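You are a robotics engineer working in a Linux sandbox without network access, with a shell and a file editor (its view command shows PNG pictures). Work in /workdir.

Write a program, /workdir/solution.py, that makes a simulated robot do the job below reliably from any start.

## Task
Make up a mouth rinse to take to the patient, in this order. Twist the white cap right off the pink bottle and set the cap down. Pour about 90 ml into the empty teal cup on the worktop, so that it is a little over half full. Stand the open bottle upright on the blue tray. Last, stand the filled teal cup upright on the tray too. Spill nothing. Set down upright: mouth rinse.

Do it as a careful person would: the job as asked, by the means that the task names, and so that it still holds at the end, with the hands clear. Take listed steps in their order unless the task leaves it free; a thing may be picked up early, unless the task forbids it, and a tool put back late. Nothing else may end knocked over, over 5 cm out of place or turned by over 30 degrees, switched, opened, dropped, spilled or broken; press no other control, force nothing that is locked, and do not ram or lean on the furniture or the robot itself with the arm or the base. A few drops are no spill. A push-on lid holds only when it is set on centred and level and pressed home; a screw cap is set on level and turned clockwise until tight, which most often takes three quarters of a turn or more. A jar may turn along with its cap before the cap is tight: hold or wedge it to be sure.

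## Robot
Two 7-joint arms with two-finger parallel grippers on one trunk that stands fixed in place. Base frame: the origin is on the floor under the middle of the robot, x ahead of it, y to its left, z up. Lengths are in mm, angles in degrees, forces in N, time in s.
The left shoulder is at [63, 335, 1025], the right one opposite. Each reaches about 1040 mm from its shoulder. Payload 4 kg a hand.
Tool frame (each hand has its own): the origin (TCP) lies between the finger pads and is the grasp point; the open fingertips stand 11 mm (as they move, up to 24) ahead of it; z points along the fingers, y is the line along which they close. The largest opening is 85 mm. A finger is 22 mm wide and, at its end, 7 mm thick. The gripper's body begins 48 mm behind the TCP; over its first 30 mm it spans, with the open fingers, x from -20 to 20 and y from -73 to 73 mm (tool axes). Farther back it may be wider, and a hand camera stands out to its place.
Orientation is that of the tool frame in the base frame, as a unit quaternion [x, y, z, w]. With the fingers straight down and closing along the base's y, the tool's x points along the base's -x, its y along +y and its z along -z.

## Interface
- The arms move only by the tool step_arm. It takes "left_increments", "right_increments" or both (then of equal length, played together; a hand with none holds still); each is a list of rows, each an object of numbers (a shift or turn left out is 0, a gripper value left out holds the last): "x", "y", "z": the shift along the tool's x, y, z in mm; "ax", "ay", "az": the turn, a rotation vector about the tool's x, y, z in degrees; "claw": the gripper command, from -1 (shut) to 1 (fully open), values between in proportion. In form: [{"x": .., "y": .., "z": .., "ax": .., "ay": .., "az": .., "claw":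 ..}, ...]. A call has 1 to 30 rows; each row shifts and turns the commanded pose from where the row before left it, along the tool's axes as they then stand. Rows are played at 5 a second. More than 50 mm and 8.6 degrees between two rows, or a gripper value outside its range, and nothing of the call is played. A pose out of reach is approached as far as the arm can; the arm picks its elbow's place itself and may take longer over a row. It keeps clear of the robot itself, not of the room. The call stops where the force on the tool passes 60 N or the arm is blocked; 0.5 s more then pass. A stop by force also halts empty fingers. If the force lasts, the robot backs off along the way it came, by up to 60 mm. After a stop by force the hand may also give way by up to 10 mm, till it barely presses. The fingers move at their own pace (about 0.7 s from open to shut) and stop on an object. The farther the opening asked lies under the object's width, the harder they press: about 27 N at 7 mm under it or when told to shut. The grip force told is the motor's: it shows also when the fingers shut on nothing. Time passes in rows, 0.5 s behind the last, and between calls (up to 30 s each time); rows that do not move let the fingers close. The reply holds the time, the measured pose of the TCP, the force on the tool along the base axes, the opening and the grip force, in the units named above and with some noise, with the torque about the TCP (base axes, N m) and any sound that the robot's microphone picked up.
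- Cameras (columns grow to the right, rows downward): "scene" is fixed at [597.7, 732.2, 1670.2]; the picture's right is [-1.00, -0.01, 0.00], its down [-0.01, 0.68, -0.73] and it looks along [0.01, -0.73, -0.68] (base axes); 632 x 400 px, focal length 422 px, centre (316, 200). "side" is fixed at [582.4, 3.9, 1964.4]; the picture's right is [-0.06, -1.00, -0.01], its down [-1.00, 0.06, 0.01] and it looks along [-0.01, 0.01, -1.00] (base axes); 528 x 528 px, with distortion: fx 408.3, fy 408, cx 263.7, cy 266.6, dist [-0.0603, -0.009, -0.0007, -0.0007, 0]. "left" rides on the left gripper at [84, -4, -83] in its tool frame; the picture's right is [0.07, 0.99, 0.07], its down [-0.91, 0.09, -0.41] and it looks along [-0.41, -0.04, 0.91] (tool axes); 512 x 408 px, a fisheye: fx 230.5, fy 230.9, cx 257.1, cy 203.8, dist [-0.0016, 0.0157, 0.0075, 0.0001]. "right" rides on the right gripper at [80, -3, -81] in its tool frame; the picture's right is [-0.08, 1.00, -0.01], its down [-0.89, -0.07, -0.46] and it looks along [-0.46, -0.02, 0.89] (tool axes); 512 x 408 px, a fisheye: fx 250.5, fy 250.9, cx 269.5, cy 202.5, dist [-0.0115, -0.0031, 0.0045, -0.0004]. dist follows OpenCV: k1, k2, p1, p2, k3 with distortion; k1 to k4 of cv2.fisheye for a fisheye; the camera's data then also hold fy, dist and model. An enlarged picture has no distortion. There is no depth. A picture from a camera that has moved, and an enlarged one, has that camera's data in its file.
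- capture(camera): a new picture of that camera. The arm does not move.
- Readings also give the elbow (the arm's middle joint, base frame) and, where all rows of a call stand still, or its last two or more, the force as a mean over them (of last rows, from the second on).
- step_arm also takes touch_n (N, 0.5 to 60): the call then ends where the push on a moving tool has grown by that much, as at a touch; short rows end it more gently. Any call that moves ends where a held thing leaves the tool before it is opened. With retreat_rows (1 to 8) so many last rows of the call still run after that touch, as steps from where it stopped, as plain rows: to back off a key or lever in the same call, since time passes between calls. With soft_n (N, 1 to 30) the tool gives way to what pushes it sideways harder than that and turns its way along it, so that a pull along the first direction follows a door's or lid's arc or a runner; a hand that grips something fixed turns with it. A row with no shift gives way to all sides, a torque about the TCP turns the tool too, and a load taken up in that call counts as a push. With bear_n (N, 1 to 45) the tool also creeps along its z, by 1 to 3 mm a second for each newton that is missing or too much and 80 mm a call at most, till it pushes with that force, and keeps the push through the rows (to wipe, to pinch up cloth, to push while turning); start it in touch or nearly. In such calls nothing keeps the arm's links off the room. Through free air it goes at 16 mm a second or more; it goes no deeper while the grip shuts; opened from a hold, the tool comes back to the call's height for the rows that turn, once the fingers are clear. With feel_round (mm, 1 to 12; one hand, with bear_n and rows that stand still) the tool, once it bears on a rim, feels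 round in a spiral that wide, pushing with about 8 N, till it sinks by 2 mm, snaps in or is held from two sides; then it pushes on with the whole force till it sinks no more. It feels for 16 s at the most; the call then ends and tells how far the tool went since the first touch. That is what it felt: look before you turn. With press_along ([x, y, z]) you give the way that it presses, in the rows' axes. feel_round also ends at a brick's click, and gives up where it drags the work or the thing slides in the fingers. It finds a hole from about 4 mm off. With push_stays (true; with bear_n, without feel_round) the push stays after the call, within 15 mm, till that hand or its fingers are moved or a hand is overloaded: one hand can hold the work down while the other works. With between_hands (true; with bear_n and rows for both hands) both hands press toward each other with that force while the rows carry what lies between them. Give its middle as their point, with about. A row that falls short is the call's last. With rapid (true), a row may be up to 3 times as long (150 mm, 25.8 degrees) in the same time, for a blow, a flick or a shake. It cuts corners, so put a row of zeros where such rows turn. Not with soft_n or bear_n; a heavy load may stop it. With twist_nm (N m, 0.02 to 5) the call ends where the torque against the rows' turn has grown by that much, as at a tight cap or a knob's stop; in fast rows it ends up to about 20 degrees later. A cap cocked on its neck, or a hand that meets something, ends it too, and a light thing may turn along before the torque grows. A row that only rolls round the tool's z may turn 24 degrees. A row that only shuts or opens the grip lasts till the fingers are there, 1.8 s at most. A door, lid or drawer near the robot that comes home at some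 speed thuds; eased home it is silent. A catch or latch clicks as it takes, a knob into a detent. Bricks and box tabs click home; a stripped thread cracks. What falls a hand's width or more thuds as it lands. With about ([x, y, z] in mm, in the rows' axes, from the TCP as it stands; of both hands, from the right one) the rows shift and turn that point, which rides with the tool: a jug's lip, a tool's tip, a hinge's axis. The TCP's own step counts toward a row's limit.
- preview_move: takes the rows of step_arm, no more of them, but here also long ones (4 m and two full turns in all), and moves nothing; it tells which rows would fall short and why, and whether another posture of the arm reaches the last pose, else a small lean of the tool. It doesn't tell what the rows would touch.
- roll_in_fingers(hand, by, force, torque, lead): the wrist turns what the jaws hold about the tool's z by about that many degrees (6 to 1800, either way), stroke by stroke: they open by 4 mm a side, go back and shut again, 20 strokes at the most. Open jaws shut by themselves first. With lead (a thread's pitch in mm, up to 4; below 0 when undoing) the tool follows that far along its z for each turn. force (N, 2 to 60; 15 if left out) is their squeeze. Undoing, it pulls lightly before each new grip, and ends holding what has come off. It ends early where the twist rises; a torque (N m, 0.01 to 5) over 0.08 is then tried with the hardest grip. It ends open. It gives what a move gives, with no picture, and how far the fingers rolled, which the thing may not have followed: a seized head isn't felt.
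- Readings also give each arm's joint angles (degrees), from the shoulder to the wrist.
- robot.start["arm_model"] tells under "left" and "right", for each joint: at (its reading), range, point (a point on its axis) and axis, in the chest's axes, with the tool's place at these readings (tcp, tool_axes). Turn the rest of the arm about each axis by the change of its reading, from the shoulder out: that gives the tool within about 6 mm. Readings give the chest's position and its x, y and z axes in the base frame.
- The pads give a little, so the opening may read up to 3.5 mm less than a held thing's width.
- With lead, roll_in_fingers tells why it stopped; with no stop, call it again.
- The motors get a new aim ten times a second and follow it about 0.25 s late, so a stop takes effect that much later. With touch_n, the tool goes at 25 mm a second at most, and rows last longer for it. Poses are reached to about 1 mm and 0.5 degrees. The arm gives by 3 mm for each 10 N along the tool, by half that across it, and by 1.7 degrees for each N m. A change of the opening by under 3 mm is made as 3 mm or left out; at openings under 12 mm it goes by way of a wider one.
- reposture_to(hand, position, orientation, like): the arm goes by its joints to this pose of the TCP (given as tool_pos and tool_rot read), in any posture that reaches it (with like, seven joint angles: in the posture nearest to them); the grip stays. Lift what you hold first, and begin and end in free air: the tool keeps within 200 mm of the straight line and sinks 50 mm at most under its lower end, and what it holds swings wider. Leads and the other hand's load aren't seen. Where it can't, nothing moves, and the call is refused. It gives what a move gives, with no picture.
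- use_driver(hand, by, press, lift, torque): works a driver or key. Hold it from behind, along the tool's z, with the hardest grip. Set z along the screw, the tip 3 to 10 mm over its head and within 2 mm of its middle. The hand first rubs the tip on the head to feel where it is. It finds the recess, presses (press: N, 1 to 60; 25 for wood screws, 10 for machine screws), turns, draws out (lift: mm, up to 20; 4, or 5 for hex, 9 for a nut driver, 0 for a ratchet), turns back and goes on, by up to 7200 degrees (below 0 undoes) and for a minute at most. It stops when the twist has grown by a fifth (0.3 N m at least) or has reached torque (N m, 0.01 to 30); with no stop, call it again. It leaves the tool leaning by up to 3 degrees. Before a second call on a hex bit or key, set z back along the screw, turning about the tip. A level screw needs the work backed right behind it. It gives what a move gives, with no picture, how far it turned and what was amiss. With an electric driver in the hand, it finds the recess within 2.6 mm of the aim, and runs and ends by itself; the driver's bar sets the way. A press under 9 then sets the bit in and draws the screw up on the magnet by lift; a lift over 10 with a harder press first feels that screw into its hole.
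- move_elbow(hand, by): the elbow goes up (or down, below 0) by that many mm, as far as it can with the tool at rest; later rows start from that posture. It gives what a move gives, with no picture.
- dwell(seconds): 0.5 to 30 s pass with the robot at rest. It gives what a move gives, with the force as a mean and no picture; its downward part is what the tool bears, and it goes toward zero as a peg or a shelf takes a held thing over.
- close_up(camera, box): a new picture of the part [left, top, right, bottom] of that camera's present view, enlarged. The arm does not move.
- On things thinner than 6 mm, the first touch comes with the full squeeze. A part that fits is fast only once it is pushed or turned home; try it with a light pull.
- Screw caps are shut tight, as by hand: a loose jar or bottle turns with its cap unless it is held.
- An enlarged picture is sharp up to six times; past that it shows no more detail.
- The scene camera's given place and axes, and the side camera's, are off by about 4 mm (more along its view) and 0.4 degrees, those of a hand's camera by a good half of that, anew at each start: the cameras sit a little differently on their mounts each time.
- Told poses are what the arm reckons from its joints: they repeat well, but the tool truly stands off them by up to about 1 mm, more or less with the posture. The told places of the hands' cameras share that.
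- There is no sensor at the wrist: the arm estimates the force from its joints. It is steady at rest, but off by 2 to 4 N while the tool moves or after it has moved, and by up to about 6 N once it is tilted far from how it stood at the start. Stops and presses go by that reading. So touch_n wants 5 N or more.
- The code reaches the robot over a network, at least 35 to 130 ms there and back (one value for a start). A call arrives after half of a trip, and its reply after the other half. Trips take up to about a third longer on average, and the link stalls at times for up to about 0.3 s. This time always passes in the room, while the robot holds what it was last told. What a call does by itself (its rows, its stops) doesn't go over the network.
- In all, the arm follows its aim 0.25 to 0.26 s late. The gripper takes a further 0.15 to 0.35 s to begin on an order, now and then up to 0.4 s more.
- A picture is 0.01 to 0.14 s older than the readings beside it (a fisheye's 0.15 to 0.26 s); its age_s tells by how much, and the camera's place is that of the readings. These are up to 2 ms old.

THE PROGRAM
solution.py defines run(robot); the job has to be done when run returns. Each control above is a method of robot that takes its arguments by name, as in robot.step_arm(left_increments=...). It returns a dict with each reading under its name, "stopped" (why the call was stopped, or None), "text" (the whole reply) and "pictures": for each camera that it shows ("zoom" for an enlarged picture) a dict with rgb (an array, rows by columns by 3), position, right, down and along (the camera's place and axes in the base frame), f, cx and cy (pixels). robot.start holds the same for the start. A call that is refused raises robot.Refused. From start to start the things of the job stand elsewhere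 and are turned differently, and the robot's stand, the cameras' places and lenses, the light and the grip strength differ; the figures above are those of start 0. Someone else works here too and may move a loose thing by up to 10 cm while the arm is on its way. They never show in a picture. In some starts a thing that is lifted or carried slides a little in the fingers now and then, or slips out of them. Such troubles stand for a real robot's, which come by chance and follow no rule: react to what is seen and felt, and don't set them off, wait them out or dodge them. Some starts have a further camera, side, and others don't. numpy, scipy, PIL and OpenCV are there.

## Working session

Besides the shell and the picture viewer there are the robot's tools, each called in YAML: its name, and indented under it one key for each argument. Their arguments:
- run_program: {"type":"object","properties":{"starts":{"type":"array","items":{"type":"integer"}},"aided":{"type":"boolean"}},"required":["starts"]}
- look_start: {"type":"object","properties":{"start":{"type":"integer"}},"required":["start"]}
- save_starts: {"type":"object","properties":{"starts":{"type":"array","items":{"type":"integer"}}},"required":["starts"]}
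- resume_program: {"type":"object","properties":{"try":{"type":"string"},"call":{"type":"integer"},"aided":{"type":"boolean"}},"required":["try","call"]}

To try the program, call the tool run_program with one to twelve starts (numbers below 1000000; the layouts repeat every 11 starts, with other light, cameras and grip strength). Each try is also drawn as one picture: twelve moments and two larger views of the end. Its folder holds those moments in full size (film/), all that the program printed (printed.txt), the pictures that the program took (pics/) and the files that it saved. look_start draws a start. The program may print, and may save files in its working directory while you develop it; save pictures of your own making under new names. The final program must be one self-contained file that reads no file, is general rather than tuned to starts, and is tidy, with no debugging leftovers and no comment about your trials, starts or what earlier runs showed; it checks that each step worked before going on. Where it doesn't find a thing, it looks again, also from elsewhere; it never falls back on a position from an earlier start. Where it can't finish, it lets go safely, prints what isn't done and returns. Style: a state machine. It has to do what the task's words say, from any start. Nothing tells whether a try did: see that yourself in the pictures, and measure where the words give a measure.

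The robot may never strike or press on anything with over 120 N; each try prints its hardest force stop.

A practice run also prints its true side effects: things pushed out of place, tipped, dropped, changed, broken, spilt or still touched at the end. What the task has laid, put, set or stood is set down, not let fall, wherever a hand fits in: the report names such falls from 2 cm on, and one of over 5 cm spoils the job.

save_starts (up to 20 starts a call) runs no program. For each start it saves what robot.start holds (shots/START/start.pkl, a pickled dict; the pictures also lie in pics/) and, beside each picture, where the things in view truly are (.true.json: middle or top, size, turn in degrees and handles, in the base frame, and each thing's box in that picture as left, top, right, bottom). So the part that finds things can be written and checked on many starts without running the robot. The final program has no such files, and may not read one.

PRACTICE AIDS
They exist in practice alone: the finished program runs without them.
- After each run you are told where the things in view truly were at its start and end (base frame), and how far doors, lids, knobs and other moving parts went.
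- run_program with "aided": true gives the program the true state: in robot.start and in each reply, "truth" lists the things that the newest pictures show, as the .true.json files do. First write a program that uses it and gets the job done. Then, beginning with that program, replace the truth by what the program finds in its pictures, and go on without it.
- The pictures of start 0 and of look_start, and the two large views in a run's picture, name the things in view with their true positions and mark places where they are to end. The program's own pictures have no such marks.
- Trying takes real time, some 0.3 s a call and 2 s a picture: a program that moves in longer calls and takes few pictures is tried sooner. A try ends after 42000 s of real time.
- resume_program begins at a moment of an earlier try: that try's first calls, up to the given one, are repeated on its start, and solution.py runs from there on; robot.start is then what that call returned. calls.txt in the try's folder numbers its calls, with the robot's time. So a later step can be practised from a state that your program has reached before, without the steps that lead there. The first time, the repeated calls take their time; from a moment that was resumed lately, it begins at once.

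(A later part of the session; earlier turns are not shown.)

View /workdir/viz/a.png

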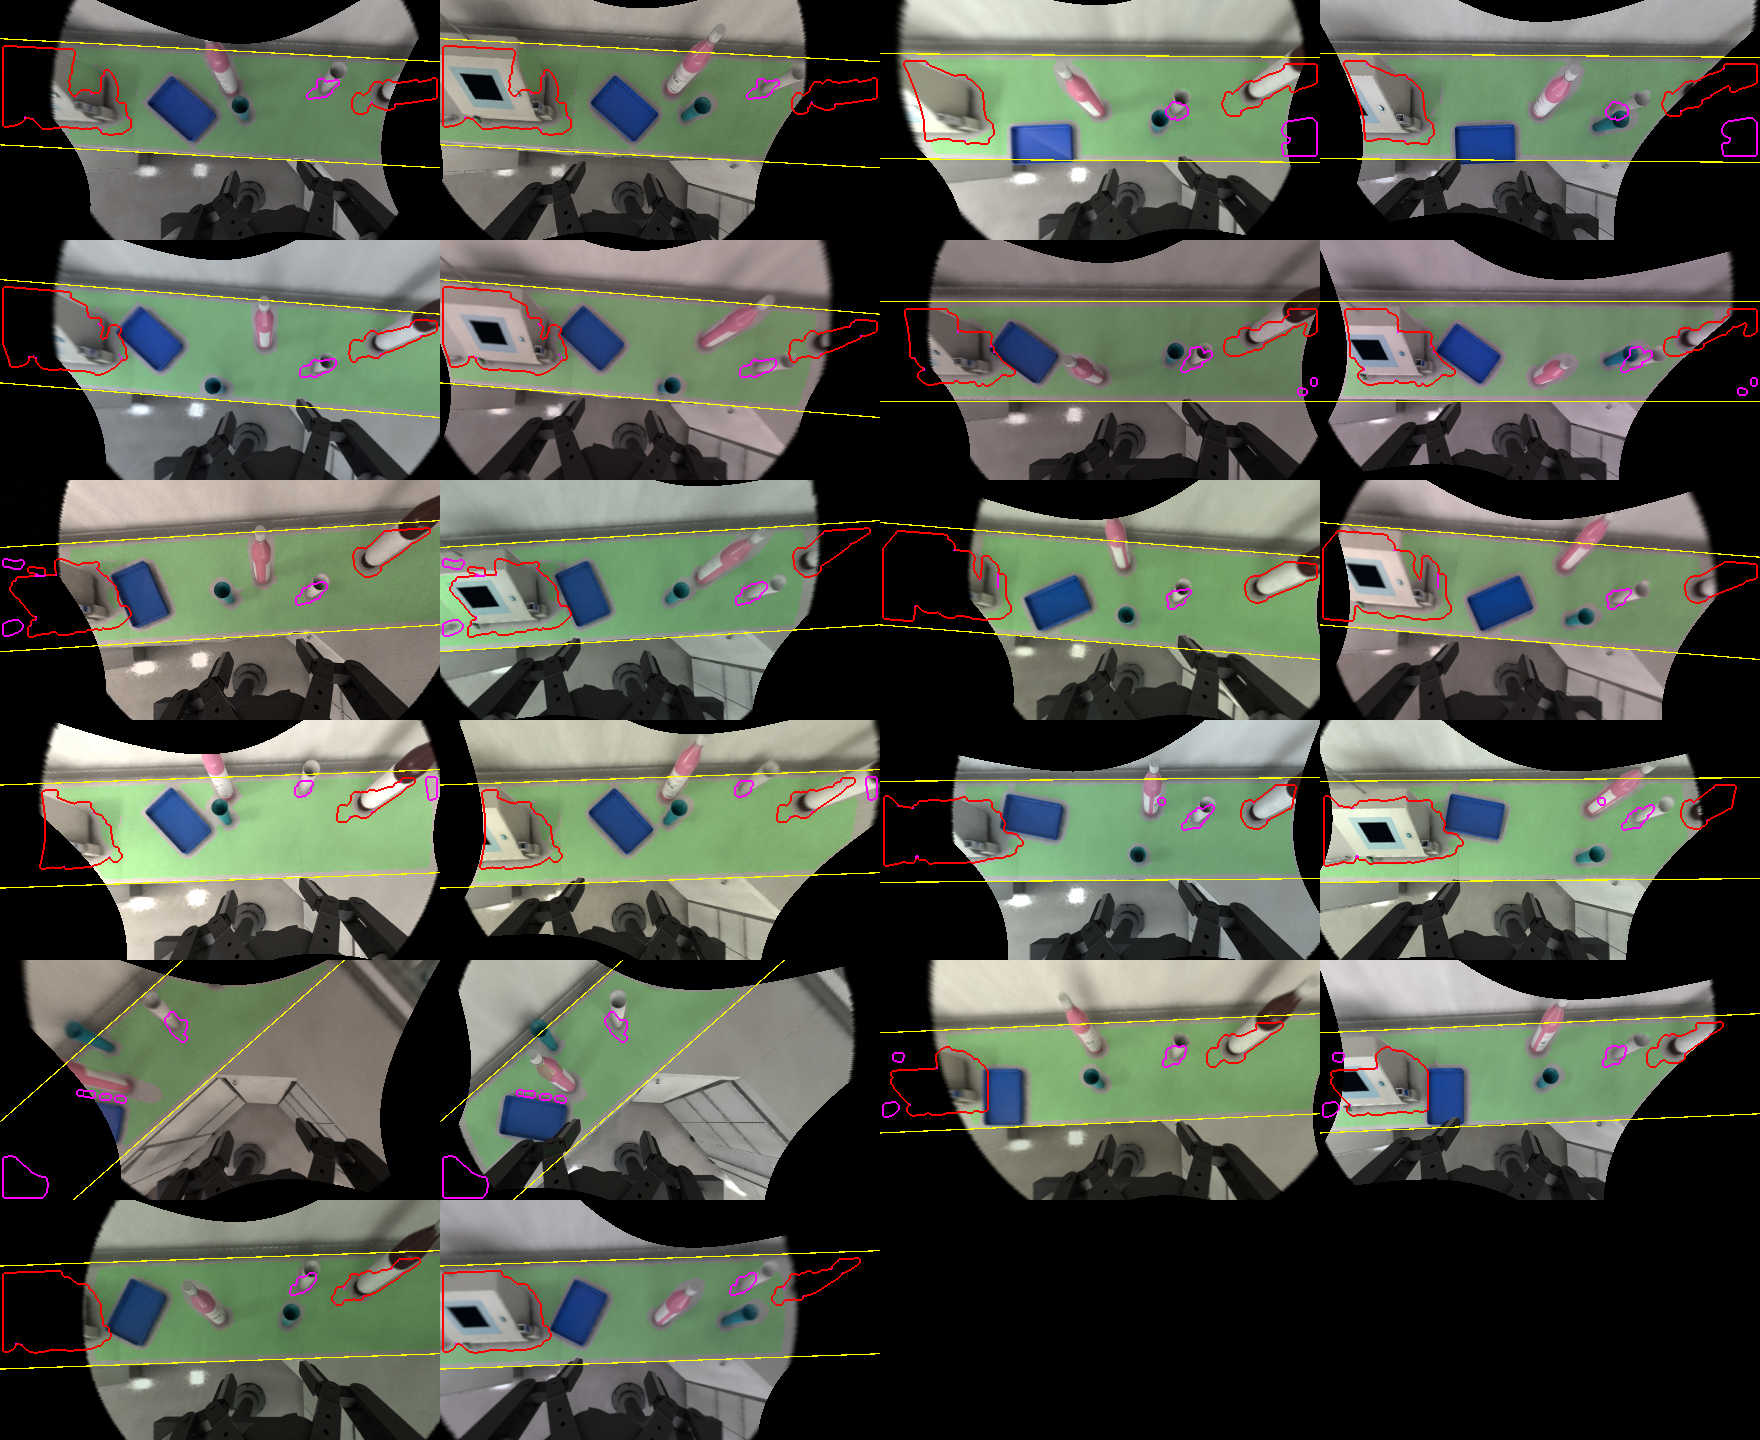

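```bash
cd /workdir && ls && cat src/a_head.py
```

```text
camlib.py
exp
g.py
m.py
mont.py
pics
rect.py
runs
shots
solution.py
src
start0
tv.py
viz
"""Make up a mouth rinse: uncap the bottle, pour 90 ml, put bottle and cup on the tray.

Lengths are in mm, angles in degrees, volumes in ml, all in the robot's base frame.
"""
import itertools
from collections import namedtuple
from functools import cached_property

import cv2
import numpy as np
from scipy import ndimage
from scipy.optimize import least_squares
from scipy.spatial.transform import Rotation

UP = np.array([0.0, 0.0, 1.0])
HANDS = ("left", "right")
OTHER = {"left": "right", "right": "left"}
SIDE = {"left": 1.0, "right": -1.0}

# Outlines (radius, height) at unit scale; the true scale is measured.
BOTTLE_OUTLINE = np.array([(29, 0), (33, 2), (34.5, 6), (34.5, 128), (33.8, 134), (31.5, 140),
                           (24.5, 151), (16.5, 163), (13.5, 168)])
NECK_OUTLINE = np.array([(15.5, 169), (15.5, 171), (12.7, 172), (12.7, 188)])
LABEL_SPAN = (9, 113)
BOTTLE_RADIUS, BOTTLE_HEIGHT, MOUTH_RADIUS = 35.0, 188.0, 12.7
CAP_RADIUS, CAP_HEIGHT, CAP_TOP = 15.5, 16.0, 191.5
CUP_OUTLINE = np.array([(21, 0), (22.3, 1.5), (25.2, 24), (27.8, 44), (29, 54), (30.9, 64),
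                        (32.9, 74), (33.7, 77.5), (34.8, 79), (34, 80.6)])
CUP_RADIUS, CUP_HEIGHT, CUP_WALL, CUP_FLOOR = 35.0, 80.6, 1.0, 2.0
TRAY_OUTLINE = np.array([(9, 0), (12, 3), (14, 15), (15, 16.5), (14, 18)])
TRAY_HALF, TRAY_CORNER, TRAY_HEIGHT, TRAY_FLOOR = np.array([140.0, 90.0]), 15.0, 18.0, 4.0
WORKTOP_DEPTH = 530.0


class Trouble(Exception):
    """A step did not work out."""


# ---------------------------------------------------------------- geometry

Pose = namedtuple("Pose", "p R")


def unit(v):
    return v / np.linalg.norm(v, axis=-1, keepdims=True)


def turn(axis, degrees):
    return Rotation.from_rotvec(unit(np.asarray(axis, float)) * np.radians(degrees)).as_matrix()


def heading(azimuth):
    return np.array([np.cos(np.radians(azimuth)), np.sin(np.radians(azimuth)), 0.0])


def azimuth_of(v):
    return float(np.degrees(np.arctan2(v[1], v[0])))


def aim(azimuth, pitch):
    """Tool axes with the fingers along the azimuth, pitched down, and the camera on top."""
    ahead, (c, s, _) = heading(azimuth), heading(pitch)
    x, z = s * ahead + c * UP, c * ahead - s * UP
    return np.stack([x, np.cross(z, x), z], axis=1)


def shifted(pose, by):
    return Pose(pose.p + by, pose.R)


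def interpolate(start, poses, step, angle):
    """Poses from start through the given ones, at most step and angle apart."""
    out = []
    for end in poses:
        spin = Rotation.from_matrix(end.R @ start.R.T).as_rotvec()
        count = max(np.linalg.norm(end.p - start.p) / step, np.degrees(np.linalg.norm(spin)) / angle)
        parts = np.linspace(0, 1, max(1, int(np.ceil(count))) + 1)[1:]
        turns = Rotation.from_rotvec(parts[:, None] * spin).as_matrix()
        out += [Pose(start.p + t * (end.p - start.p), Q @ start.R) for t, Q in zip(parts, turns)]
        start = end
    return out


def plane_grid(xs, ys, z=0.0):
    x, y = np.meshgrid(xs, ys, indexing="ij")
    return np.stack([x, y, np.full(x.shape, z)], axis=-1).astype(float)


def flat_distance(a, b):
    return np.linalg.norm((np.asarray(a) - np.asarray(b))[..., :2], axis=-1)
```

```bash
cd /workdir && cat src/b_vision.py && cat tv.py
```

```text
# ---------------------------------------------------------------- pictures

class View:
    """A picture with the camera that took it."""

    COLOURS = {"pink": (340, 24, 0.2, 0.42), "teal": (185, 20, 0.27, 0.0), "blue": (224, 17, 0.33, 0.1)}

    def __init__(self, camera, picture, mount, time=0.0):
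        self.camera, self.mount, self.rgb = camera, mount, np.asarray(picture["rgb"])
        self.time = time - picture.get("age_s", 0.0)
        self.told_position = np.asarray(picture["position"], float)
        self.told_axes = np.array([picture["right"], picture["down"], picture["along"]], float)
        self.focal = np.array([picture["f"], picture.get("fy", picture["f"])])
        self.centre = np.array([picture["cx"], picture["cy"]]) - 0.5
        self.model, self.dist = picture.get("model"), picture.get("dist")
        self.size = np.array(self.rgb.shape[1::-1])
        self.masks = {}
        self.correct(np.zeros(6))

    def correct(self, bias):
        """Apply the camera's mounting error: a shift and a small turn in the mount's axes."""
        self.spin = Rotation.from_rotvec(self.mount @ bias[3:]).as_matrix()
        self.position = self.told_position + self.mount @ bias[:3]
        self.axes = self.told_axes @ self.spin.T

    def project(self, points):
        local = (points - self.position) @ self.axes.T
        xy, z, k = local[..., :2], local[..., 2:], self.dist
        if self.model == "fisheye":
            r = np.linalg.norm(xy, axis=-1, keepdims=True) + 1e-9
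            t = np.arctan2(r, z)
            xy = xy / r * t * np.polyval([k[3], k[2], k[1], k[0], 1], t * t)
        else:
            xy = xy / np.maximum(z, 1e-3)
            if k is not None:
                r2 = np.minimum((xy * xy).sum(axis=-1, keepdims=True), 1.5)
                xy = xy * np.polyval([k[4], k[1], k[0], 1], r2)
        return self.centre + self.focal * xy

    def sample(self, image, points, outside=0.0):
        """The image's values where the points show."""
        pixels = self.project(points)
        return ndimage.map_coordinates(image, [pixels[..., 1], pixels[..., 0]], order=1, cval=outside)

    def shows(self, point):
        return self.sample(self.lit, np.asarray(point)[None])[0] > 0.5

    @cached_property
    def lit(self):
        """1 inside the lens's image circle."""
        if self.model != "fisheye":
            return np.ones(self.rgb.shape[:2], np.float32)
        rows, cols = np.indices(self.rgb.shape[:2])
        radius = np.hypot(cols - self.centre[0], rows - self.centre[1])
        return (radius < np.percentile(radius[self.rgb.max(axis=2) > 50], 99.8) - 5).astype(np.float32)

    @cached_property
    def balanced(self):
        """The picture with its grey background scaled to (1, 1, 1)."""
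        rgb = cv2.GaussianBlur(self.rgb.astype(np.float32), (0, 0), 0.9)
        few = rgb[::4, ::4].reshape(-1, 3)
        top = few.max(axis=1)
        grey = few[(few.mean(axis=1) > 55) & (top - few.min(axis=1) < 0.27 * top)]
        if len(grey) < 50:
            return rgb / 128
        cast = np.median(grey / grey.mean(axis=1, keepdims=True), axis=0)
        return (rgb / (cast * np.median(grey))).astype(np.float32)

    @cached_property
    def hsv(self):
        return cv2.cvtColor(self.balanced, cv2.COLOR_RGB2HSV)

    @cached_property
    def black(self):
        """Dark colourless parts, such as the grippers."""
        return ((self.hsv[..., 2] < 0.36) & (self.hsv[..., 1] < 0.3)).astype(np.float32)

    def mask(self, colour):
        if colour not in self.masks:
            hue, spread, saturation, value = self.COLOURS[colour]
            h, s, v = np.moveaxis(self.hsv, 2, 0)
            mask = (np.abs((h - hue + 180) % 360 - 180) < spread) & (s > saturation) & (v > value)
            mask = cv2.morphologyEx((mask * self.lit).astype(np.uint8), cv2.MORPH_OPEN, np.ones((3, 3)))
            mask = ndimage.binary_fill_holes(mask)
            self.masks[colour] = cv2.GaussianBlur(mask.astype(np.float32), (0, 0), 0.8)
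        return self.masks[colour]


def lathe(outline, skip=(0, 0), straight=(0.0, 0.0), closed=True):
    """Points and normals of an outline swept round an axis or round a rectangle."""
    edges = np.diff(outline, axis=0).astype(float)
    slopes = np.degrees(np.arctan2(-edges[:, 0], edges[:, 1]))
    section = []
    for corner, edge, slope in zip(outline, edges, slopes):
        section += [(*(corner + t * edge), slope) for t in np.arange(0, 1, 3 / np.linalg.norm(edge))]
    for corner, low, high in zip(outline, [-90, *slopes], [*slopes, 90 if closed else slopes[-1]]):
        section += [(*corner, slope) for slope in np.arange(low, high, 6)]
    r, z, slope = np.array([s for s in section if not skip[0] < s[1] < skip[1]]).T[..., None]
    straight = np.array([*straight, 0.0])
    ring = [(heading(a), np.sign(heading(a)) * straight) for a in np.arange(2.5, 360, 5)]
    if straight.any():
        ring += [(heading(a), (heading(a) + t * heading(a + 90)) * straight)
                 for a in (0, 90, 180, 270) for t in np.linspace(-1, 1, 30)]
    c, s = np.cos(np.radians(slope)), np.sin(np.radians(slope))
    return (np.concatenate([offset + r * out + z * UP for out, offset in ring]),
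            np.concatenate([c * out + s * UP for out, _ in ring]))


Fit = namedtuple("Fit", "foot R share count")


class Thing:
    """A coloured thing of known shape, found in pictures by its outline."""

    def __init__(self, name, colour, surface, radius, height, middle):
        self.name, self.colour = name, colour
        self.points, self.normals = surface
        self.unit_radius, self.unit_height, self.unit_middle = radius, height, middle
        self.foot, self.R, self.scale = None, np.eye(3), 1.0
        self.stay = 0  # counts the places at which it has stood

    radius = property(lambda self: self.unit_radius * self.scale)
    height = property(lambda self: self.unit_height * self.scale)
    middle = property(lambda self: self.unit_middle * self.scale)

    def outline(self, view, foot, R, spacing):
        """Offsets from the foot and normals along the silhouette."""
        points, normals = self.scale * self.points @ R.T, self.normals @ R.T
        rays = unit(foot + points - view.position)
        facing = np.abs((rays * normals).sum(axis=1))
        near = np.flatnonzero(facing < 0.06)
        near = near[np.argsort(facing[near])]
        cells = np.round(rays[near] * np.linalg.norm(foot + R[:, 2] * self.middle - view.position) / spacing)
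        keep = near[np.unique(cells, axis=0, return_index=True)[1]]
        return points[keep], normals[keep]

    def search(self, view, foot, span):
        """The place near foot, on the same level, where the silhouette matches best."""
        points, normals = self.outline(view, foot, self.R, 9)
        steps = np.arange(-span, span + 1, 6)
        places = foot + plane_grid(steps, steps).reshape(-1, 1, 3)
        mask = view.mask(self.colour)
        score = view.sample(mask, places + points - 5 * normals) - view.sample(mask, places + points + 5 * normals)
        return places[np.argmax(score.mean(axis=1)), 0]

    def fit(self, view, foot, R, axes=()):
        """Shift the shape, and turn it about the given axes, till it lies on the colour's edge."""
        mask, share, count = view.mask(self.colour), 0.0, 0
        axes = np.reshape(axes, (-1, 3))
        for reach in (14, 10, 6, 4, 3):
            points, normals = self.outline(view, foot, R, 3)
            along = np.linspace(-reach, reach, 29)
            probes = (foot + points)[:, None] + along[:, None] * normals[:, None]
            level = view.sample(mask, probes) - 0.5
            leaves = (level[:, :-1] > 0) & (level[:, 1:] <= 0)
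            at = np.argmin(np.where(leaves, np.abs(along[:-1] + along[1:]), np.inf), axis=1)
            rows = np.arange(len(at))
            inner, outer = level[rows, at], level[rows, at + 1]
            gap = along[at] + (along[1] - along[0]) * inner / np.maximum(inner - outer, 1e-6)
            gap = np.where(leaves[rows, at], gap, 0.0)
            beyond = foot + points + (gap + 2.5)[:, None] * normals
            good = leaves[rows, at] & (view.sample(view.black, beyond) < 0.5) & (view.sample(view.lit, beyond) > 0.5)
            if good.sum() < 12:
                return Fit(foot, R, 0.0, 0)
            pivot = R[:, 2] * self.middle
            slope = np.hstack([normals, np.cross(points - pivot, normals) @ axes.T / 100])[good]
            gap, change = gap[good], np.zeros(slope.shape[1])
            for _ in range(6):
                weighted = slope.T / (1 + ((gap - slope @ change) / (0.2 * reach)) ** 2)
                change = np.linalg.solve(weighted @ slope + 1e-4 * reach ** 2 * np.eye(len(change)), weighted @ gap)
            spin = Rotation.from_rotvec(change[3:] @ axes / 100).as_matrix()
            foot, R = foot + change[:3] + pivot - spin @ pivot, spin @ R
            count = int((np.abs(gap - slope @ change) < 2).sum())
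            share = count / len(points)
        return Fit(foot, R, share, count)

    def find(self, view, foot, span):
        return self.fit(view, self.search(view, foot, span), self.R)


class Tray(Thing):
    def __init__(self):
        surface = lathe(TRAY_OUTLINE, straight=TRAY_HALF - TRAY_CORNER)
        super().__init__("tray", "blue", surface, np.linalg.norm(TRAY_HALF), TRAY_HEIGHT, 12)

    def find(self, view, foot, span):
        steps = np.arange(-span - self.radius, span + self.radius, 3)
        grid = foot + plane_grid(steps, steps)
        labels, count = ndimage.label(view.sample(view.mask(self.colour), grid + self.middle * UP) > 0.5)
        if not count:
            return Fit(foot, self.R, 0.0, 0)
        blob = grid[labels == 1 + np.argmax(np.bincount(labels.ravel())[1:])]
        centre, (a, b), angle = cv2.minAreaRect(blob[:, :2].astype(np.float32))
        guesses = [(np.array([*centre, foot[2]]), turn(UP, angle + (90 if a < b else 0))), (foot, self.R)]
        return max((self.fit(view, *guess, axes=UP) for guess in guesses), key=lambda fit: fit.share)

    def outside(self, points):
        """How far points lie outside the rim, seen from above; negative within."""
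        over = np.abs((points - self.foot) @ self.R)[..., :2] - (TRAY_HALF - TRAY_CORNER) * self.scale
        return (np.linalg.norm(np.maximum(over, 0), axis=-1) + np.minimum(over.max(axis=-1), 0)
                - TRAY_CORNER * self.scale)


CELL = 5
MAP = plane_grid(np.arange(150, 1350, CELL), np.arange(-1100, 1100, CELL))


def agreed_place(views, colour, heights, size):
    """Where on the given levels most cameras see the colour; None unless two of them do."""
    grid, best, most = MAP[::2, ::2], None, 0.3
    for z in heights:
        seen = np.array([view.sample(view.mask(colour), grid + z * UP) for view in views])
        pairs = ndimage.uniform_filter((seen.sum(axis=0) ** 2 - (seen ** 2).sum(axis=0)) / 2, size // (2 * CELL))
        if pairs.max() > most:
            best, most = grid[np.unravel_index(np.argmax(pairs), pairs.shape)] + z * UP, pairs.max()
    return best


Sighting = namedtuple("Sighting", "thing stay raised camera mount origin ray blur")


class Scene:
    """What is known of the worktop and of the things on it."""

    def __init__(self):
        self.bottle = Thing("bottle", "pink", lathe(BOTTLE_OUTLINE, LABEL_SPAN, closed=False),
                            BOTTLE_RADIUS, CAP_TOP, 125)
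        self.cup = Thing("cup", "teal", lathe(CUP_OUTLINE), CUP_RADIUS, CUP_HEIGHT, 55)
        self.tray = Tray()
        self.things = (self.tray, self.bottle, self.cup)
        self.top = None  # the worktop's height
        self.inward = self.front = self.wall = None  # its edges, as distances along inward
        self.clutter = []  # (height, distance map) of whatever else stands on it
        self.cap = None  # where the cap was set down
        self.sightings, self.bias = [], {}

    def level(self, place):
        """The height of what a thing stands on there."""
        return self.top + (TRAY_FLOOR * self.tray.scale if self.tray.outside(place) < -15 else 0.0)

    def rough(self, views):
        """First places from whole pictures; False if a thing does not show."""
        tray = agreed_place(views, "blue", np.arange(740, 1000, 8), 250)
        if tray is None:
            return False
        self.top = tray[2] - self.tray.middle
        self.tray.foot = tray - self.tray.middle * UP
        for thing in (self.bottle, self.cup):
            place = agreed_place(views, thing.colour, [self.top + thing.middle], 50)
            if place is None:
                return False
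            thing.foot = place - thing.middle * UP
        return True

    def note(self, thing, view, fit):
        """Keep a sighting as the vector from the camera as told to the middle of a unit-scale thing."""
        ray = view.spin.T @ (fit.foot + thing.middle * UP - view.position) / thing.scale
        raised = 0.0 if thing is self.tray else self.level(fit.foot) - self.top
        self.sightings.append(Sighting(thing, thing.stay, raised, view.camera, view.mount,
                                       view.told_position, ray, 0.8 / fit.share ** 2))

    def adjust(self):
        """Solve all sightings together for places, sizes, worktop height and camera errors."""
        cameras = sorted({s.camera for s in self.sightings})
        stays = {(s.thing, s.stay): s.origin + s.ray * s.thing.scale for s in self.sightings}
        keys = list(stays)
        camera = [cameras.index(s.camera) for s in self.sightings]
        stay = [keys.index((s.thing, s.stay)) for s in self.sightings]
        kind = [self.things.index(s.thing) for s in self.sightings]
        raised, mount, origin, ray, blur = (np.array([getattr(s, name) for s in self.sightings])
                                            for name in ("raised", "mount", "origin", "ray", "blur"))
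        middle = np.array([s.thing.unit_middle for s in self.sightings])
        spread = np.array([np.repeat((2.0, 0.004) if c in HANDS else (4.0, 0.006), 3) for c in cameras])
        far = np.linalg.norm(ray, axis=1)

        def unpack(x):
            errors, places = np.split(x[4:], [spread.size])
            return x[0], 1 + x[1:4] / 100, errors.reshape(-1, 6), places.reshape(-1, 2)

        def misfit(x):
            top, scales, errors, places = unpack(x)
            shift, spin = (np.einsum("nij,nj->ni", mount, part[camera]) for part in np.hsplit(errors * spread, 2))
            miss = (origin + shift + (ray + np.cross(spin, ray)) * scales[kind, None]
                    - np.column_stack([places[stay], top + raised + middle * scales[kind]]))
            depth = (miss * unit(ray)).sum(axis=1)
            across = (miss - depth[:, None] * unit(ray)) / (blur * (0.7 + far / 2000))[:, None]
            return np.concatenate([across.ravel(), depth / (blur * 0.03 * far), errors.ravel(),
                                   (scales - scales.mean()) / 0.015, [(scales.mean() - 1) / 0.06]])

        guess = np.concatenate([[self.top], np.zeros(3 + spread.size), *(p[:2] for p in stays.values())])
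        self.top, scales, errors, places = unpack(least_squares(misfit, guess, loss="soft_l1", f_scale=2).x)
        self.bias = dict(zip(cameras, errors * spread))
        for thing, scale in zip(self.things, scales):
            thing.scale = scale
            if (thing, thing.stay) in stays:
                thing.foot = np.array([*places[keys.index((thing, thing.stay))], self.top])
                if thing is not self.tray:
                    thing.foot[2] = self.level(thing.foot)

    def find_edges(self, views):
        """The dark strip at the foot of the wall, and the front edge parallel to it."""
        ground = MAP + self.top * UP
        middle = np.mean([thing.foot for thing in self.things], axis=0)
        near = flat_distance(ground, middle) < 620
        slopes, seen = [], []
        for view in views:
            shade = np.log(view.sample(view.balanced.mean(axis=2), ground) + 0.1)
            plain = view.lit * (1 - view.black) * (view.hsv[..., 1] < 0.25)
            seen.append(ndimage.binary_erosion(view.sample(plain, ground) > 0.5, iterations=2)[near])
            slopes.append(np.stack(np.gradient(ndimage.gaussian_filter(shade, 0.7)), axis=-1)[near])
        slopes, seen = np.array(slopes), np.array(seen)

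        def profile(angle, value):
            bins = np.clip(np.round(ground[near] @ heading(angle) / CELL), 0, 399).astype(int)
            total = np.bincount(bins, (value(slopes @ heading(angle)[:2]) * seen).sum(axis=0), 400)
            return ndimage.gaussian_filter1d(total / (np.bincount(bins, seen.sum(axis=0), 400) + 150), 0.7)

        distance, lines = np.arange(400) * CELL, []
        for angle in np.arange(-65, 65, 0.5):
            depths = [thing.foot @ heading(angle) for thing in self.things]
            score = profile(angle, lambda slope: np.clip(-slope, -0.08, 0.08))
            score *= (distance > max(depths) + 30) & (distance < min(depths) + 1.1 * WORKTOP_DEPTH)
            lines.append((score.max(), angle, distance[np.argmax(score)]))
        _, angle, self.wall = max(lines)
        self.inward = heading(angle)
        expected = self.wall - WORKTOP_DEPTH * self.tray.scale
        score = profile(angle, lambda slope: np.minimum(np.abs(slope), 0.06))
        self.front = distance[np.argmax(score * np.exp(-((distance - expected) / 50) ** 2))]

    def inside_edges(self, points):
        depth = points @ self.inward
        return np.minimum(depth - self.front, self.wall - depth)

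    def bare_map(self, view):
        """Per map cell: 1 where this view shows bare worktop, -1 where something else, 0 if it can't tell."""
        ground = MAP + self.top * UP
        shade = np.log(view.sample(view.balanced.mean(axis=2), ground) + 0.1).astype(np.float32)
        slope = np.hypot(*np.gradient(ndimage.gaussian_filter(cv2.medianBlur(shade, 5), 0.6)))
        known = np.zeros(shade.shape, np.uint8)
        for thing in self.things:
            shadow = self.cast(view, thing.foot + thing.scale * thing.points[::5] @ thing.R.T * (1, 1, 1.15))
            cv2.fillConvexPoly(known, cv2.convexHull(np.clip(shadow[:, ::-1], -2000, 2000).astype(np.int32)), 1)
        usable = ((view.sample(view.lit, ground) > 0.99) & (self.inside_edges(ground) > 25)
                  & ~ndimage.binary_dilation(known, iterations=3))
        smooth = usable & (slope < 0.022)
        disc = cv2.getStructuringElement(cv2.MORPH_ELLIPSE, (7, 7))
        labels, _ = ndimage.label(cv2.erode(smooth.astype(np.uint8), disc))
        beside = labels[ndimage.binary_dilation(known, iterations=12)]
        bare = cv2.dilate(np.isin(labels, beside[beside > 0]).astype(np.uint8), disc) > 0
        bare = ndimage.binary_dilation(bare, iterations=2, mask=smooth)
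        return np.where(bare, 1.0, -1.0 * ndimage.binary_erosion(usable, iterations=2))

    def cast(self, view, points):
        """The map cells that lie behind points as the view sees them."""
        rays = points - view.position
        ground = view.position + rays * (self.top - view.position[2]) / np.minimum(rays[..., 2:], -1)
        return (ground - MAP[0, 0])[..., :2] / CELL

    def find_clutter(self, views):
        """Whatever else stands on the worktop: the space through which no camera sees it bare."""
        maps = [self.bare_map(view) for view in views]

        def filled(height):
            cells = [np.moveaxis(self.cast(view, MAP + (self.top + height) * UP), -1, 0) for view in views]
            votes = np.array([ndimage.map_coordinates(m, c, order=0) for m, c in zip(maps, cells)])
            return (votes.max(axis=0) <= 0) & (votes.sum(axis=0) < 0), votes.sum(axis=0) < -1.5

        free = (self.tray.outside(MAP) < 10) | (self.inside_edges(MAP) < 25)
        for thing in (self.bottle, self.cup):
            free |= flat_distance(MAP, thing.foot) < thing.radius + 20
        low = ndimage.binary_opening((filled(5)[0] | np.logical_and(*filled(72))) & ~free, np.ones((4, 4)))
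        labels, count = ndimage.label(ndimage.binary_closing(low, iterations=2))
        above, tall = filled(130)[0], np.zeros_like(low)
        for blob in (labels == i + 1 for i in range(count)):
            if (blob & above).sum() * CELL ** 2 > 3000:
                tall |= blob
        self.clutter = [(self.top + height, ndimage.distance_transform_edt(~cells) * CELL - 8)
                        for height, cells in ((100, low), (250, tall)) if cells.any()]

import pickle,time,sys
exec(open('src/a_head.py').read()+open('src/b_vision.py').read())
from mont import mont
ims=[]
def build(s,verbose=False):
    D=pickle.load(open(f'runs/010_start{s}/survey.pkl','rb')); rd=D['readings']
    mk=lambda cam,p:View(cam,p,aim(-10*SIDE[cam],55) if cam in HANDS else np.eye(3))
    full=[mk(c,p) for c,k,p in D['pics'] if k=='full' and c!='side']
    sc=Scene(); ok=sc.rough(full); rough=sc.top; sh=[]
    for t in sc.things:
        for c,k,p in D['pics']:
            if k==t.name:
                v=mk(c,p); f=t.find(v,t.foot,60); sh.append(round(f.share,2))
                if f.share>0.4: t.R=f.R; sc.note(t,v,f)
    sc.adjust(); sc.find_edges(full); sc.find_clutter(full)
    if verbose:
        out=[]
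        for t,n,i,u in zip(sc.things,('instrument tray','mouth rinse bottle','rinse cup'),(0,2,2),(280,188,81)):
            tr=min([x for x in D['things'] if x['name']==n],key=lambda x:flat_distance(x['centre'],t.foot))
            out.append(f"{(t.foot-tr['centre'])[:2].round(1)} {100*(t.scale-tr['size'][i]/u):.1f}%")
        print(s,ok,'z %.1f (rough %.0f)'%(sc.top-tr['foot_top_z'][0],rough-sc.top),*out,sh,'edge',round(azimuth_of(sc.inward),1),sc.front,sc.wall,round((sc.wall-sc.front)/sc.tray.scale))
    return sc,full,D
def draw(sc,full):
    out=[]
    for v in full:
        g=MAP+sc.top*UP; im=np.stack([v.sample(v.rgb[...,k].astype(np.float32),g) for k in(2,1,0)],-1)
        b=sc.bare_map(v); im[b>0]*=[0.8,1.1,0.8]
        im[np.abs(sc.inside_edges(g))<3]=(0,255,255)
        for (h,d),col in zip(sc.clutter,((255,0,255),(0,0,255))): im[np.abs(d)<3.1]=col
        out.append(np.clip(im,0,255).astype(np.uint8)[::-1,::-1])
    return np.hstack(out[1:3])
if __name__=='__main__':
    for s in (0,1,2,3,4,5,6,7,8,10,20):
        t0=time.time(); sc,full,D=build(s,True); ims.append(draw(sc,full))
    print(time.time()-t0)
    cv2.imwrite('viz/a.png',mont(ims,2))
```

```bash
cd /workdir && cat exp/base.py && cat camlib.py && cat m.py
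```

```text
import numpy as np, cv2, time
from scipy.spatial.transform import Rotation as Rot
UP=np.array([0,0,1.])
def rot(axis,deg):
    a=np.asarray(axis,float); return Rot.from_rotvec(a/np.linalg.norm(a)*np.radians(deg)).as_matrix()
def aim(az,pitch):
    a,p=np.radians([az,pitch])
    z=np.array([np.cos(a)*np.cos(p),np.sin(a)*np.cos(p),-np.sin(p)])
    x=np.array([np.cos(a)*np.sin(p),np.sin(a)*np.sin(p),np.cos(p)])
    return np.stack([x,np.cross(z,x),z],1)
class Kin:
    def __init__(s,m,chest,axes):
        A=np.array(axes).T
        s.q0=np.array(m['at']); s.rng=np.array(m['range'])
        s.pt=np.array(m['point'])@A.T+chest; s.ax=np.array(m['axis'])@A.T
        s.tcp=A@np.array(m['tcp'])+chest; s.R=A@np.array(m['tool_axes']).T
    def fk(s,q):
        R=np.eye(3); t=np.zeros(3); P=[];Ax=[]
        for i in range(7):
            P.append(R@s.pt[i]+t); Ax.append(R@s.ax[i])
            Ri=rot(s.ax[i],q[i]-s.q0[i]); t=t+R@(s.pt[i]-Ri@s.pt[i]); R=R@Ri
        return R@s.tcp+t,R@s.R,np.array(P),np.array(Ax)
    def ik(s,p,R,q):
        q=np.array(q,float)
        for it in range(200):
            p0,R0,P,A=s.fk(q)
            e=np.r_[(p-p0)/300,Rot.from_matrix(R@R0.T).as_rotvec()]
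            if np.linalg.norm(e)<1e-3: return q
            J=np.r_[np.cross(A,p0-P).T/300,A.T]
            d=J.T@np.linalg.solve(J@J.T+1e-3*np.eye(6),e); d*=min(1,0.2/abs(d).max())
            q=np.clip(q+np.degrees(d),s.rng[:,0],s.rng[:,1])
        return None
class Bot:
    def __init__(s,robot):
        s.r=robot; s.last=robot.start; s.cmd={h:s.pose(h) for h in('left','right')}
    def pose(s,h): return np.array(s.last[h+'_tool_pos']),Rot.from_quat(s.last[h+'_tool_rot']).as_matrix()
    def show(s,tag,h):
        l=s.last; p,R=s.pose(h); pc,Rc=s.cmd[h]
        print(tag,'t',l['time_s'],h,p,'err',(p-pc).round(1),np.degrees(Rot.from_matrix(R@Rc.T).as_rotvec()).round(2),'F',l[h+'_ft_force'],'T',l[h+'_ft_torque'],'w',l[h+'_width'],l[h+'_grip_force'],'q',l[h+'_joint angles'],'el',l[h+'_elbow'],'STOP',l['stopped'])
    def path(s,h,poses,v=30,w=6,claw=None,tag='',**kw):
        p,R=s.cmd[h]; rows=[]
        for p1,R1 in poses:
            rv=Rot.from_matrix(R1@R.T).as_rotvec()
            n=max(1,int(np.ceil(max(np.linalg.norm(p1-p)/v,np.degrees(np.linalg.norm(rv))/w))))
            dp=(p1-p)/n; dR=Rot.from_rotvec(rv/n).as_matrix()
            for i in range(n):
                d=R.T@dp; a=np.degrees(R.T@rv/n)
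                rows.append(dict(zip(['x','y','z','ax','ay','az'],map(float,np.r_[d,a]))))
                if claw is not None: rows[-1]['claw']=claw
                R=dR@R
            p,R=p1,R1
        for i in range(0,len(rows),30):
            s.last=s.r.step_arm(**{h+'_increments':rows[i:i+30]},**kw)
            if s.last['stopped']: break
        s.cmd[h]=(p,R); s.show(tag,h)
        if s.last['stopped']: s.cmd[h]=s.pose(h)
    def go(s,h,p,R=None,**kw): s.path(h,[(np.array(p,float),s.cmd[h][1] if R is None else R)],**kw)
    def grip(s,h,w):
        s.last=s.r.step_arm(**{h+'_increments':[{'claw':w/42.5-1},{},{}]}); s.show('grip %s'%w,h)
    def repo(s,h,p,R,like=None):
        kw={} if like is None else {'like':list(map(float,like))}
        s.last=s.r.reposture_to(hand=h,position=list(map(float,p)),orientation=list(map(float,Rot.from_matrix(R).as_quat())),**kw)
        s.cmd[h]=(np.array(p,float),R); s.show('repo',h)
def truth(rep): 
    t=rep['truth']; t=t['things'] if isinstance(t,dict) else t
    return {x['name']:x for x in t}
def project(c,P):
    P=np.asarray(P,float); d=P-np.asarray(c['position'])
    x=d@np.asarray(c['right']); y=d@np.asarray(c['down']); z=d@np.asarray(c['along'])
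    m=c.get('model'); k=c.get('dist')
    if m=='fisheye':
        r=np.hypot(x,y)+1e-9; t=np.arctan2(r,z); td=t*(1+k[0]*t**2+k[1]*t**4+k[2]*t**6+k[3]*t**8)
        a=x/r*td; b=y/r*td
    else:
        a=x/z; b=y/z
        if m=='radial':
            r2=a*a+b*b; s=1+k[0]*r2+k[1]*r2**2+k[4]*r2**3
            a,b=a*s+2*k[2]*a*b+k[3]*(r2+2*a*a), b*s+k[2]*(r2+2*b*b)+2*k[3]*a*b
    return np.stack([c['cx']+c['f']*a,c['cy']+c.get('fy',c['f'])*b],-1)
def zoom(robot,cam,c,P,rad):
    u=project(c,P); r=rad*c['f']/np.linalg.norm(np.asarray(P)-c['position'])
    H,W=c['rgb'].shape[:2]
    return robot.close_up(camera=cam,box=[int(max(0,u[0]-r)),int(max(0,u[1]-r)),int(min(W,u[0]+r)),int(min(H,u[1]+r))])
import numpy as np, cv2, pickle, json, glob
def project(c,P):
    P=np.asarray(P,float); d=P-np.asarray(c['position'])
    x=d@np.asarray(c['right']); y=d@np.asarray(c['down']); z=d@np.asarray(c['along'])
    m=c.get('model'); k=c.get('dist')
    if m=='fisheye':
        r=np.hypot(x,y)+1e-9; t=np.arctan2(r,z); td=t*(1+k[0]*t**2+k[1]*t**4+k[2]*t**6+k[3]*t**8)
        a=x/r*td; b=y/r*td
    else:
        a=x/z; b=y/z
        if m=='radial':
            r2=a*a+b*b; s=1+k[0]*r2+k[1]*r2**2+k[4]*r2**3
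            a,b=a*s+2*k[2]*a*b+k[3]*(r2+2*a*a), b*s+k[2]*(r2+2*b*b)+2*k[3]*a*b
    return np.stack([c['cx']+c['f']*a,c['cy']+c.get('fy',c['f'])*b],-1)
def load(s):
    d=pickle.load(open(f'/workdir/shots/{s}/start.pkl','rb'))
    T={}
    for f in glob.glob(f'/workdir/shots/{s}/pics/*.true.json'):
        for t in json.load(open(f))['things']: T[t['name']]=t
    return d,T
def loadpic(f):
    c=json.load(open(f.replace('.png','.json')))
    for k in('position','right','down','along','dist'):
        if k in c: c[k]=np.array(c[k])
    c['rgb']=cv2.imread(f)[:,:,::-1].copy(); return c
def plane_view(c,O,U,V,ur,vr,step,grid):
    u=np.arange(ur[0],ur[1],step); v=np.arange(vr[1],vr[0],-step)
    P=np.asarray(O,float)+u[None,:,None]*np.asarray(U,float)+v[:,None,None]*np.asarray(V,float)
    uv=project(c,P).astype(np.float32)
    i=cv2.remap(c['rgb'][:,:,::-1],uv[...,0]-.5,uv[...,1]-.5,cv2.INTER_LINEAR)
    for a in range(int(np.ceil(ur[0]/grid))*grid,int(ur[1]),grid):
        x=int((a-ur[0])/step); cv2.line(i,(x,0),(x,i.shape[0]),(0,160,0),1); cv2.putText(i,str(a),(x+2,12),0,0.35,(0,0,255))
    for a in range(int(np.ceil(vr[0]/grid))*grid,int(vr[1]),grid):
        y=int((vr[1]-a)/step); cv2.line(i,(0,y),(i.shape[1],y),(0,160,0),1); cv2.putText(i,str(a),(2,y-2),0,0.35,(0,0,255))
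    return i
import sys,cv2,glob,os
from mont import mont
# usage: m.py out cols width files...
out,cols,w=sys.argv[1],int(sys.argv[2]),int(sys.argv[3]); ims=[]
for f in sys.argv[4:]:
    i=cv2.imread(f); cv2.putText(i,os.path.basename(f)[:-4],(5,20),0,0.6,(0,255,255),1); ims.append(i)
cv2.imwrite(out,mont(ims,cols,w))
```

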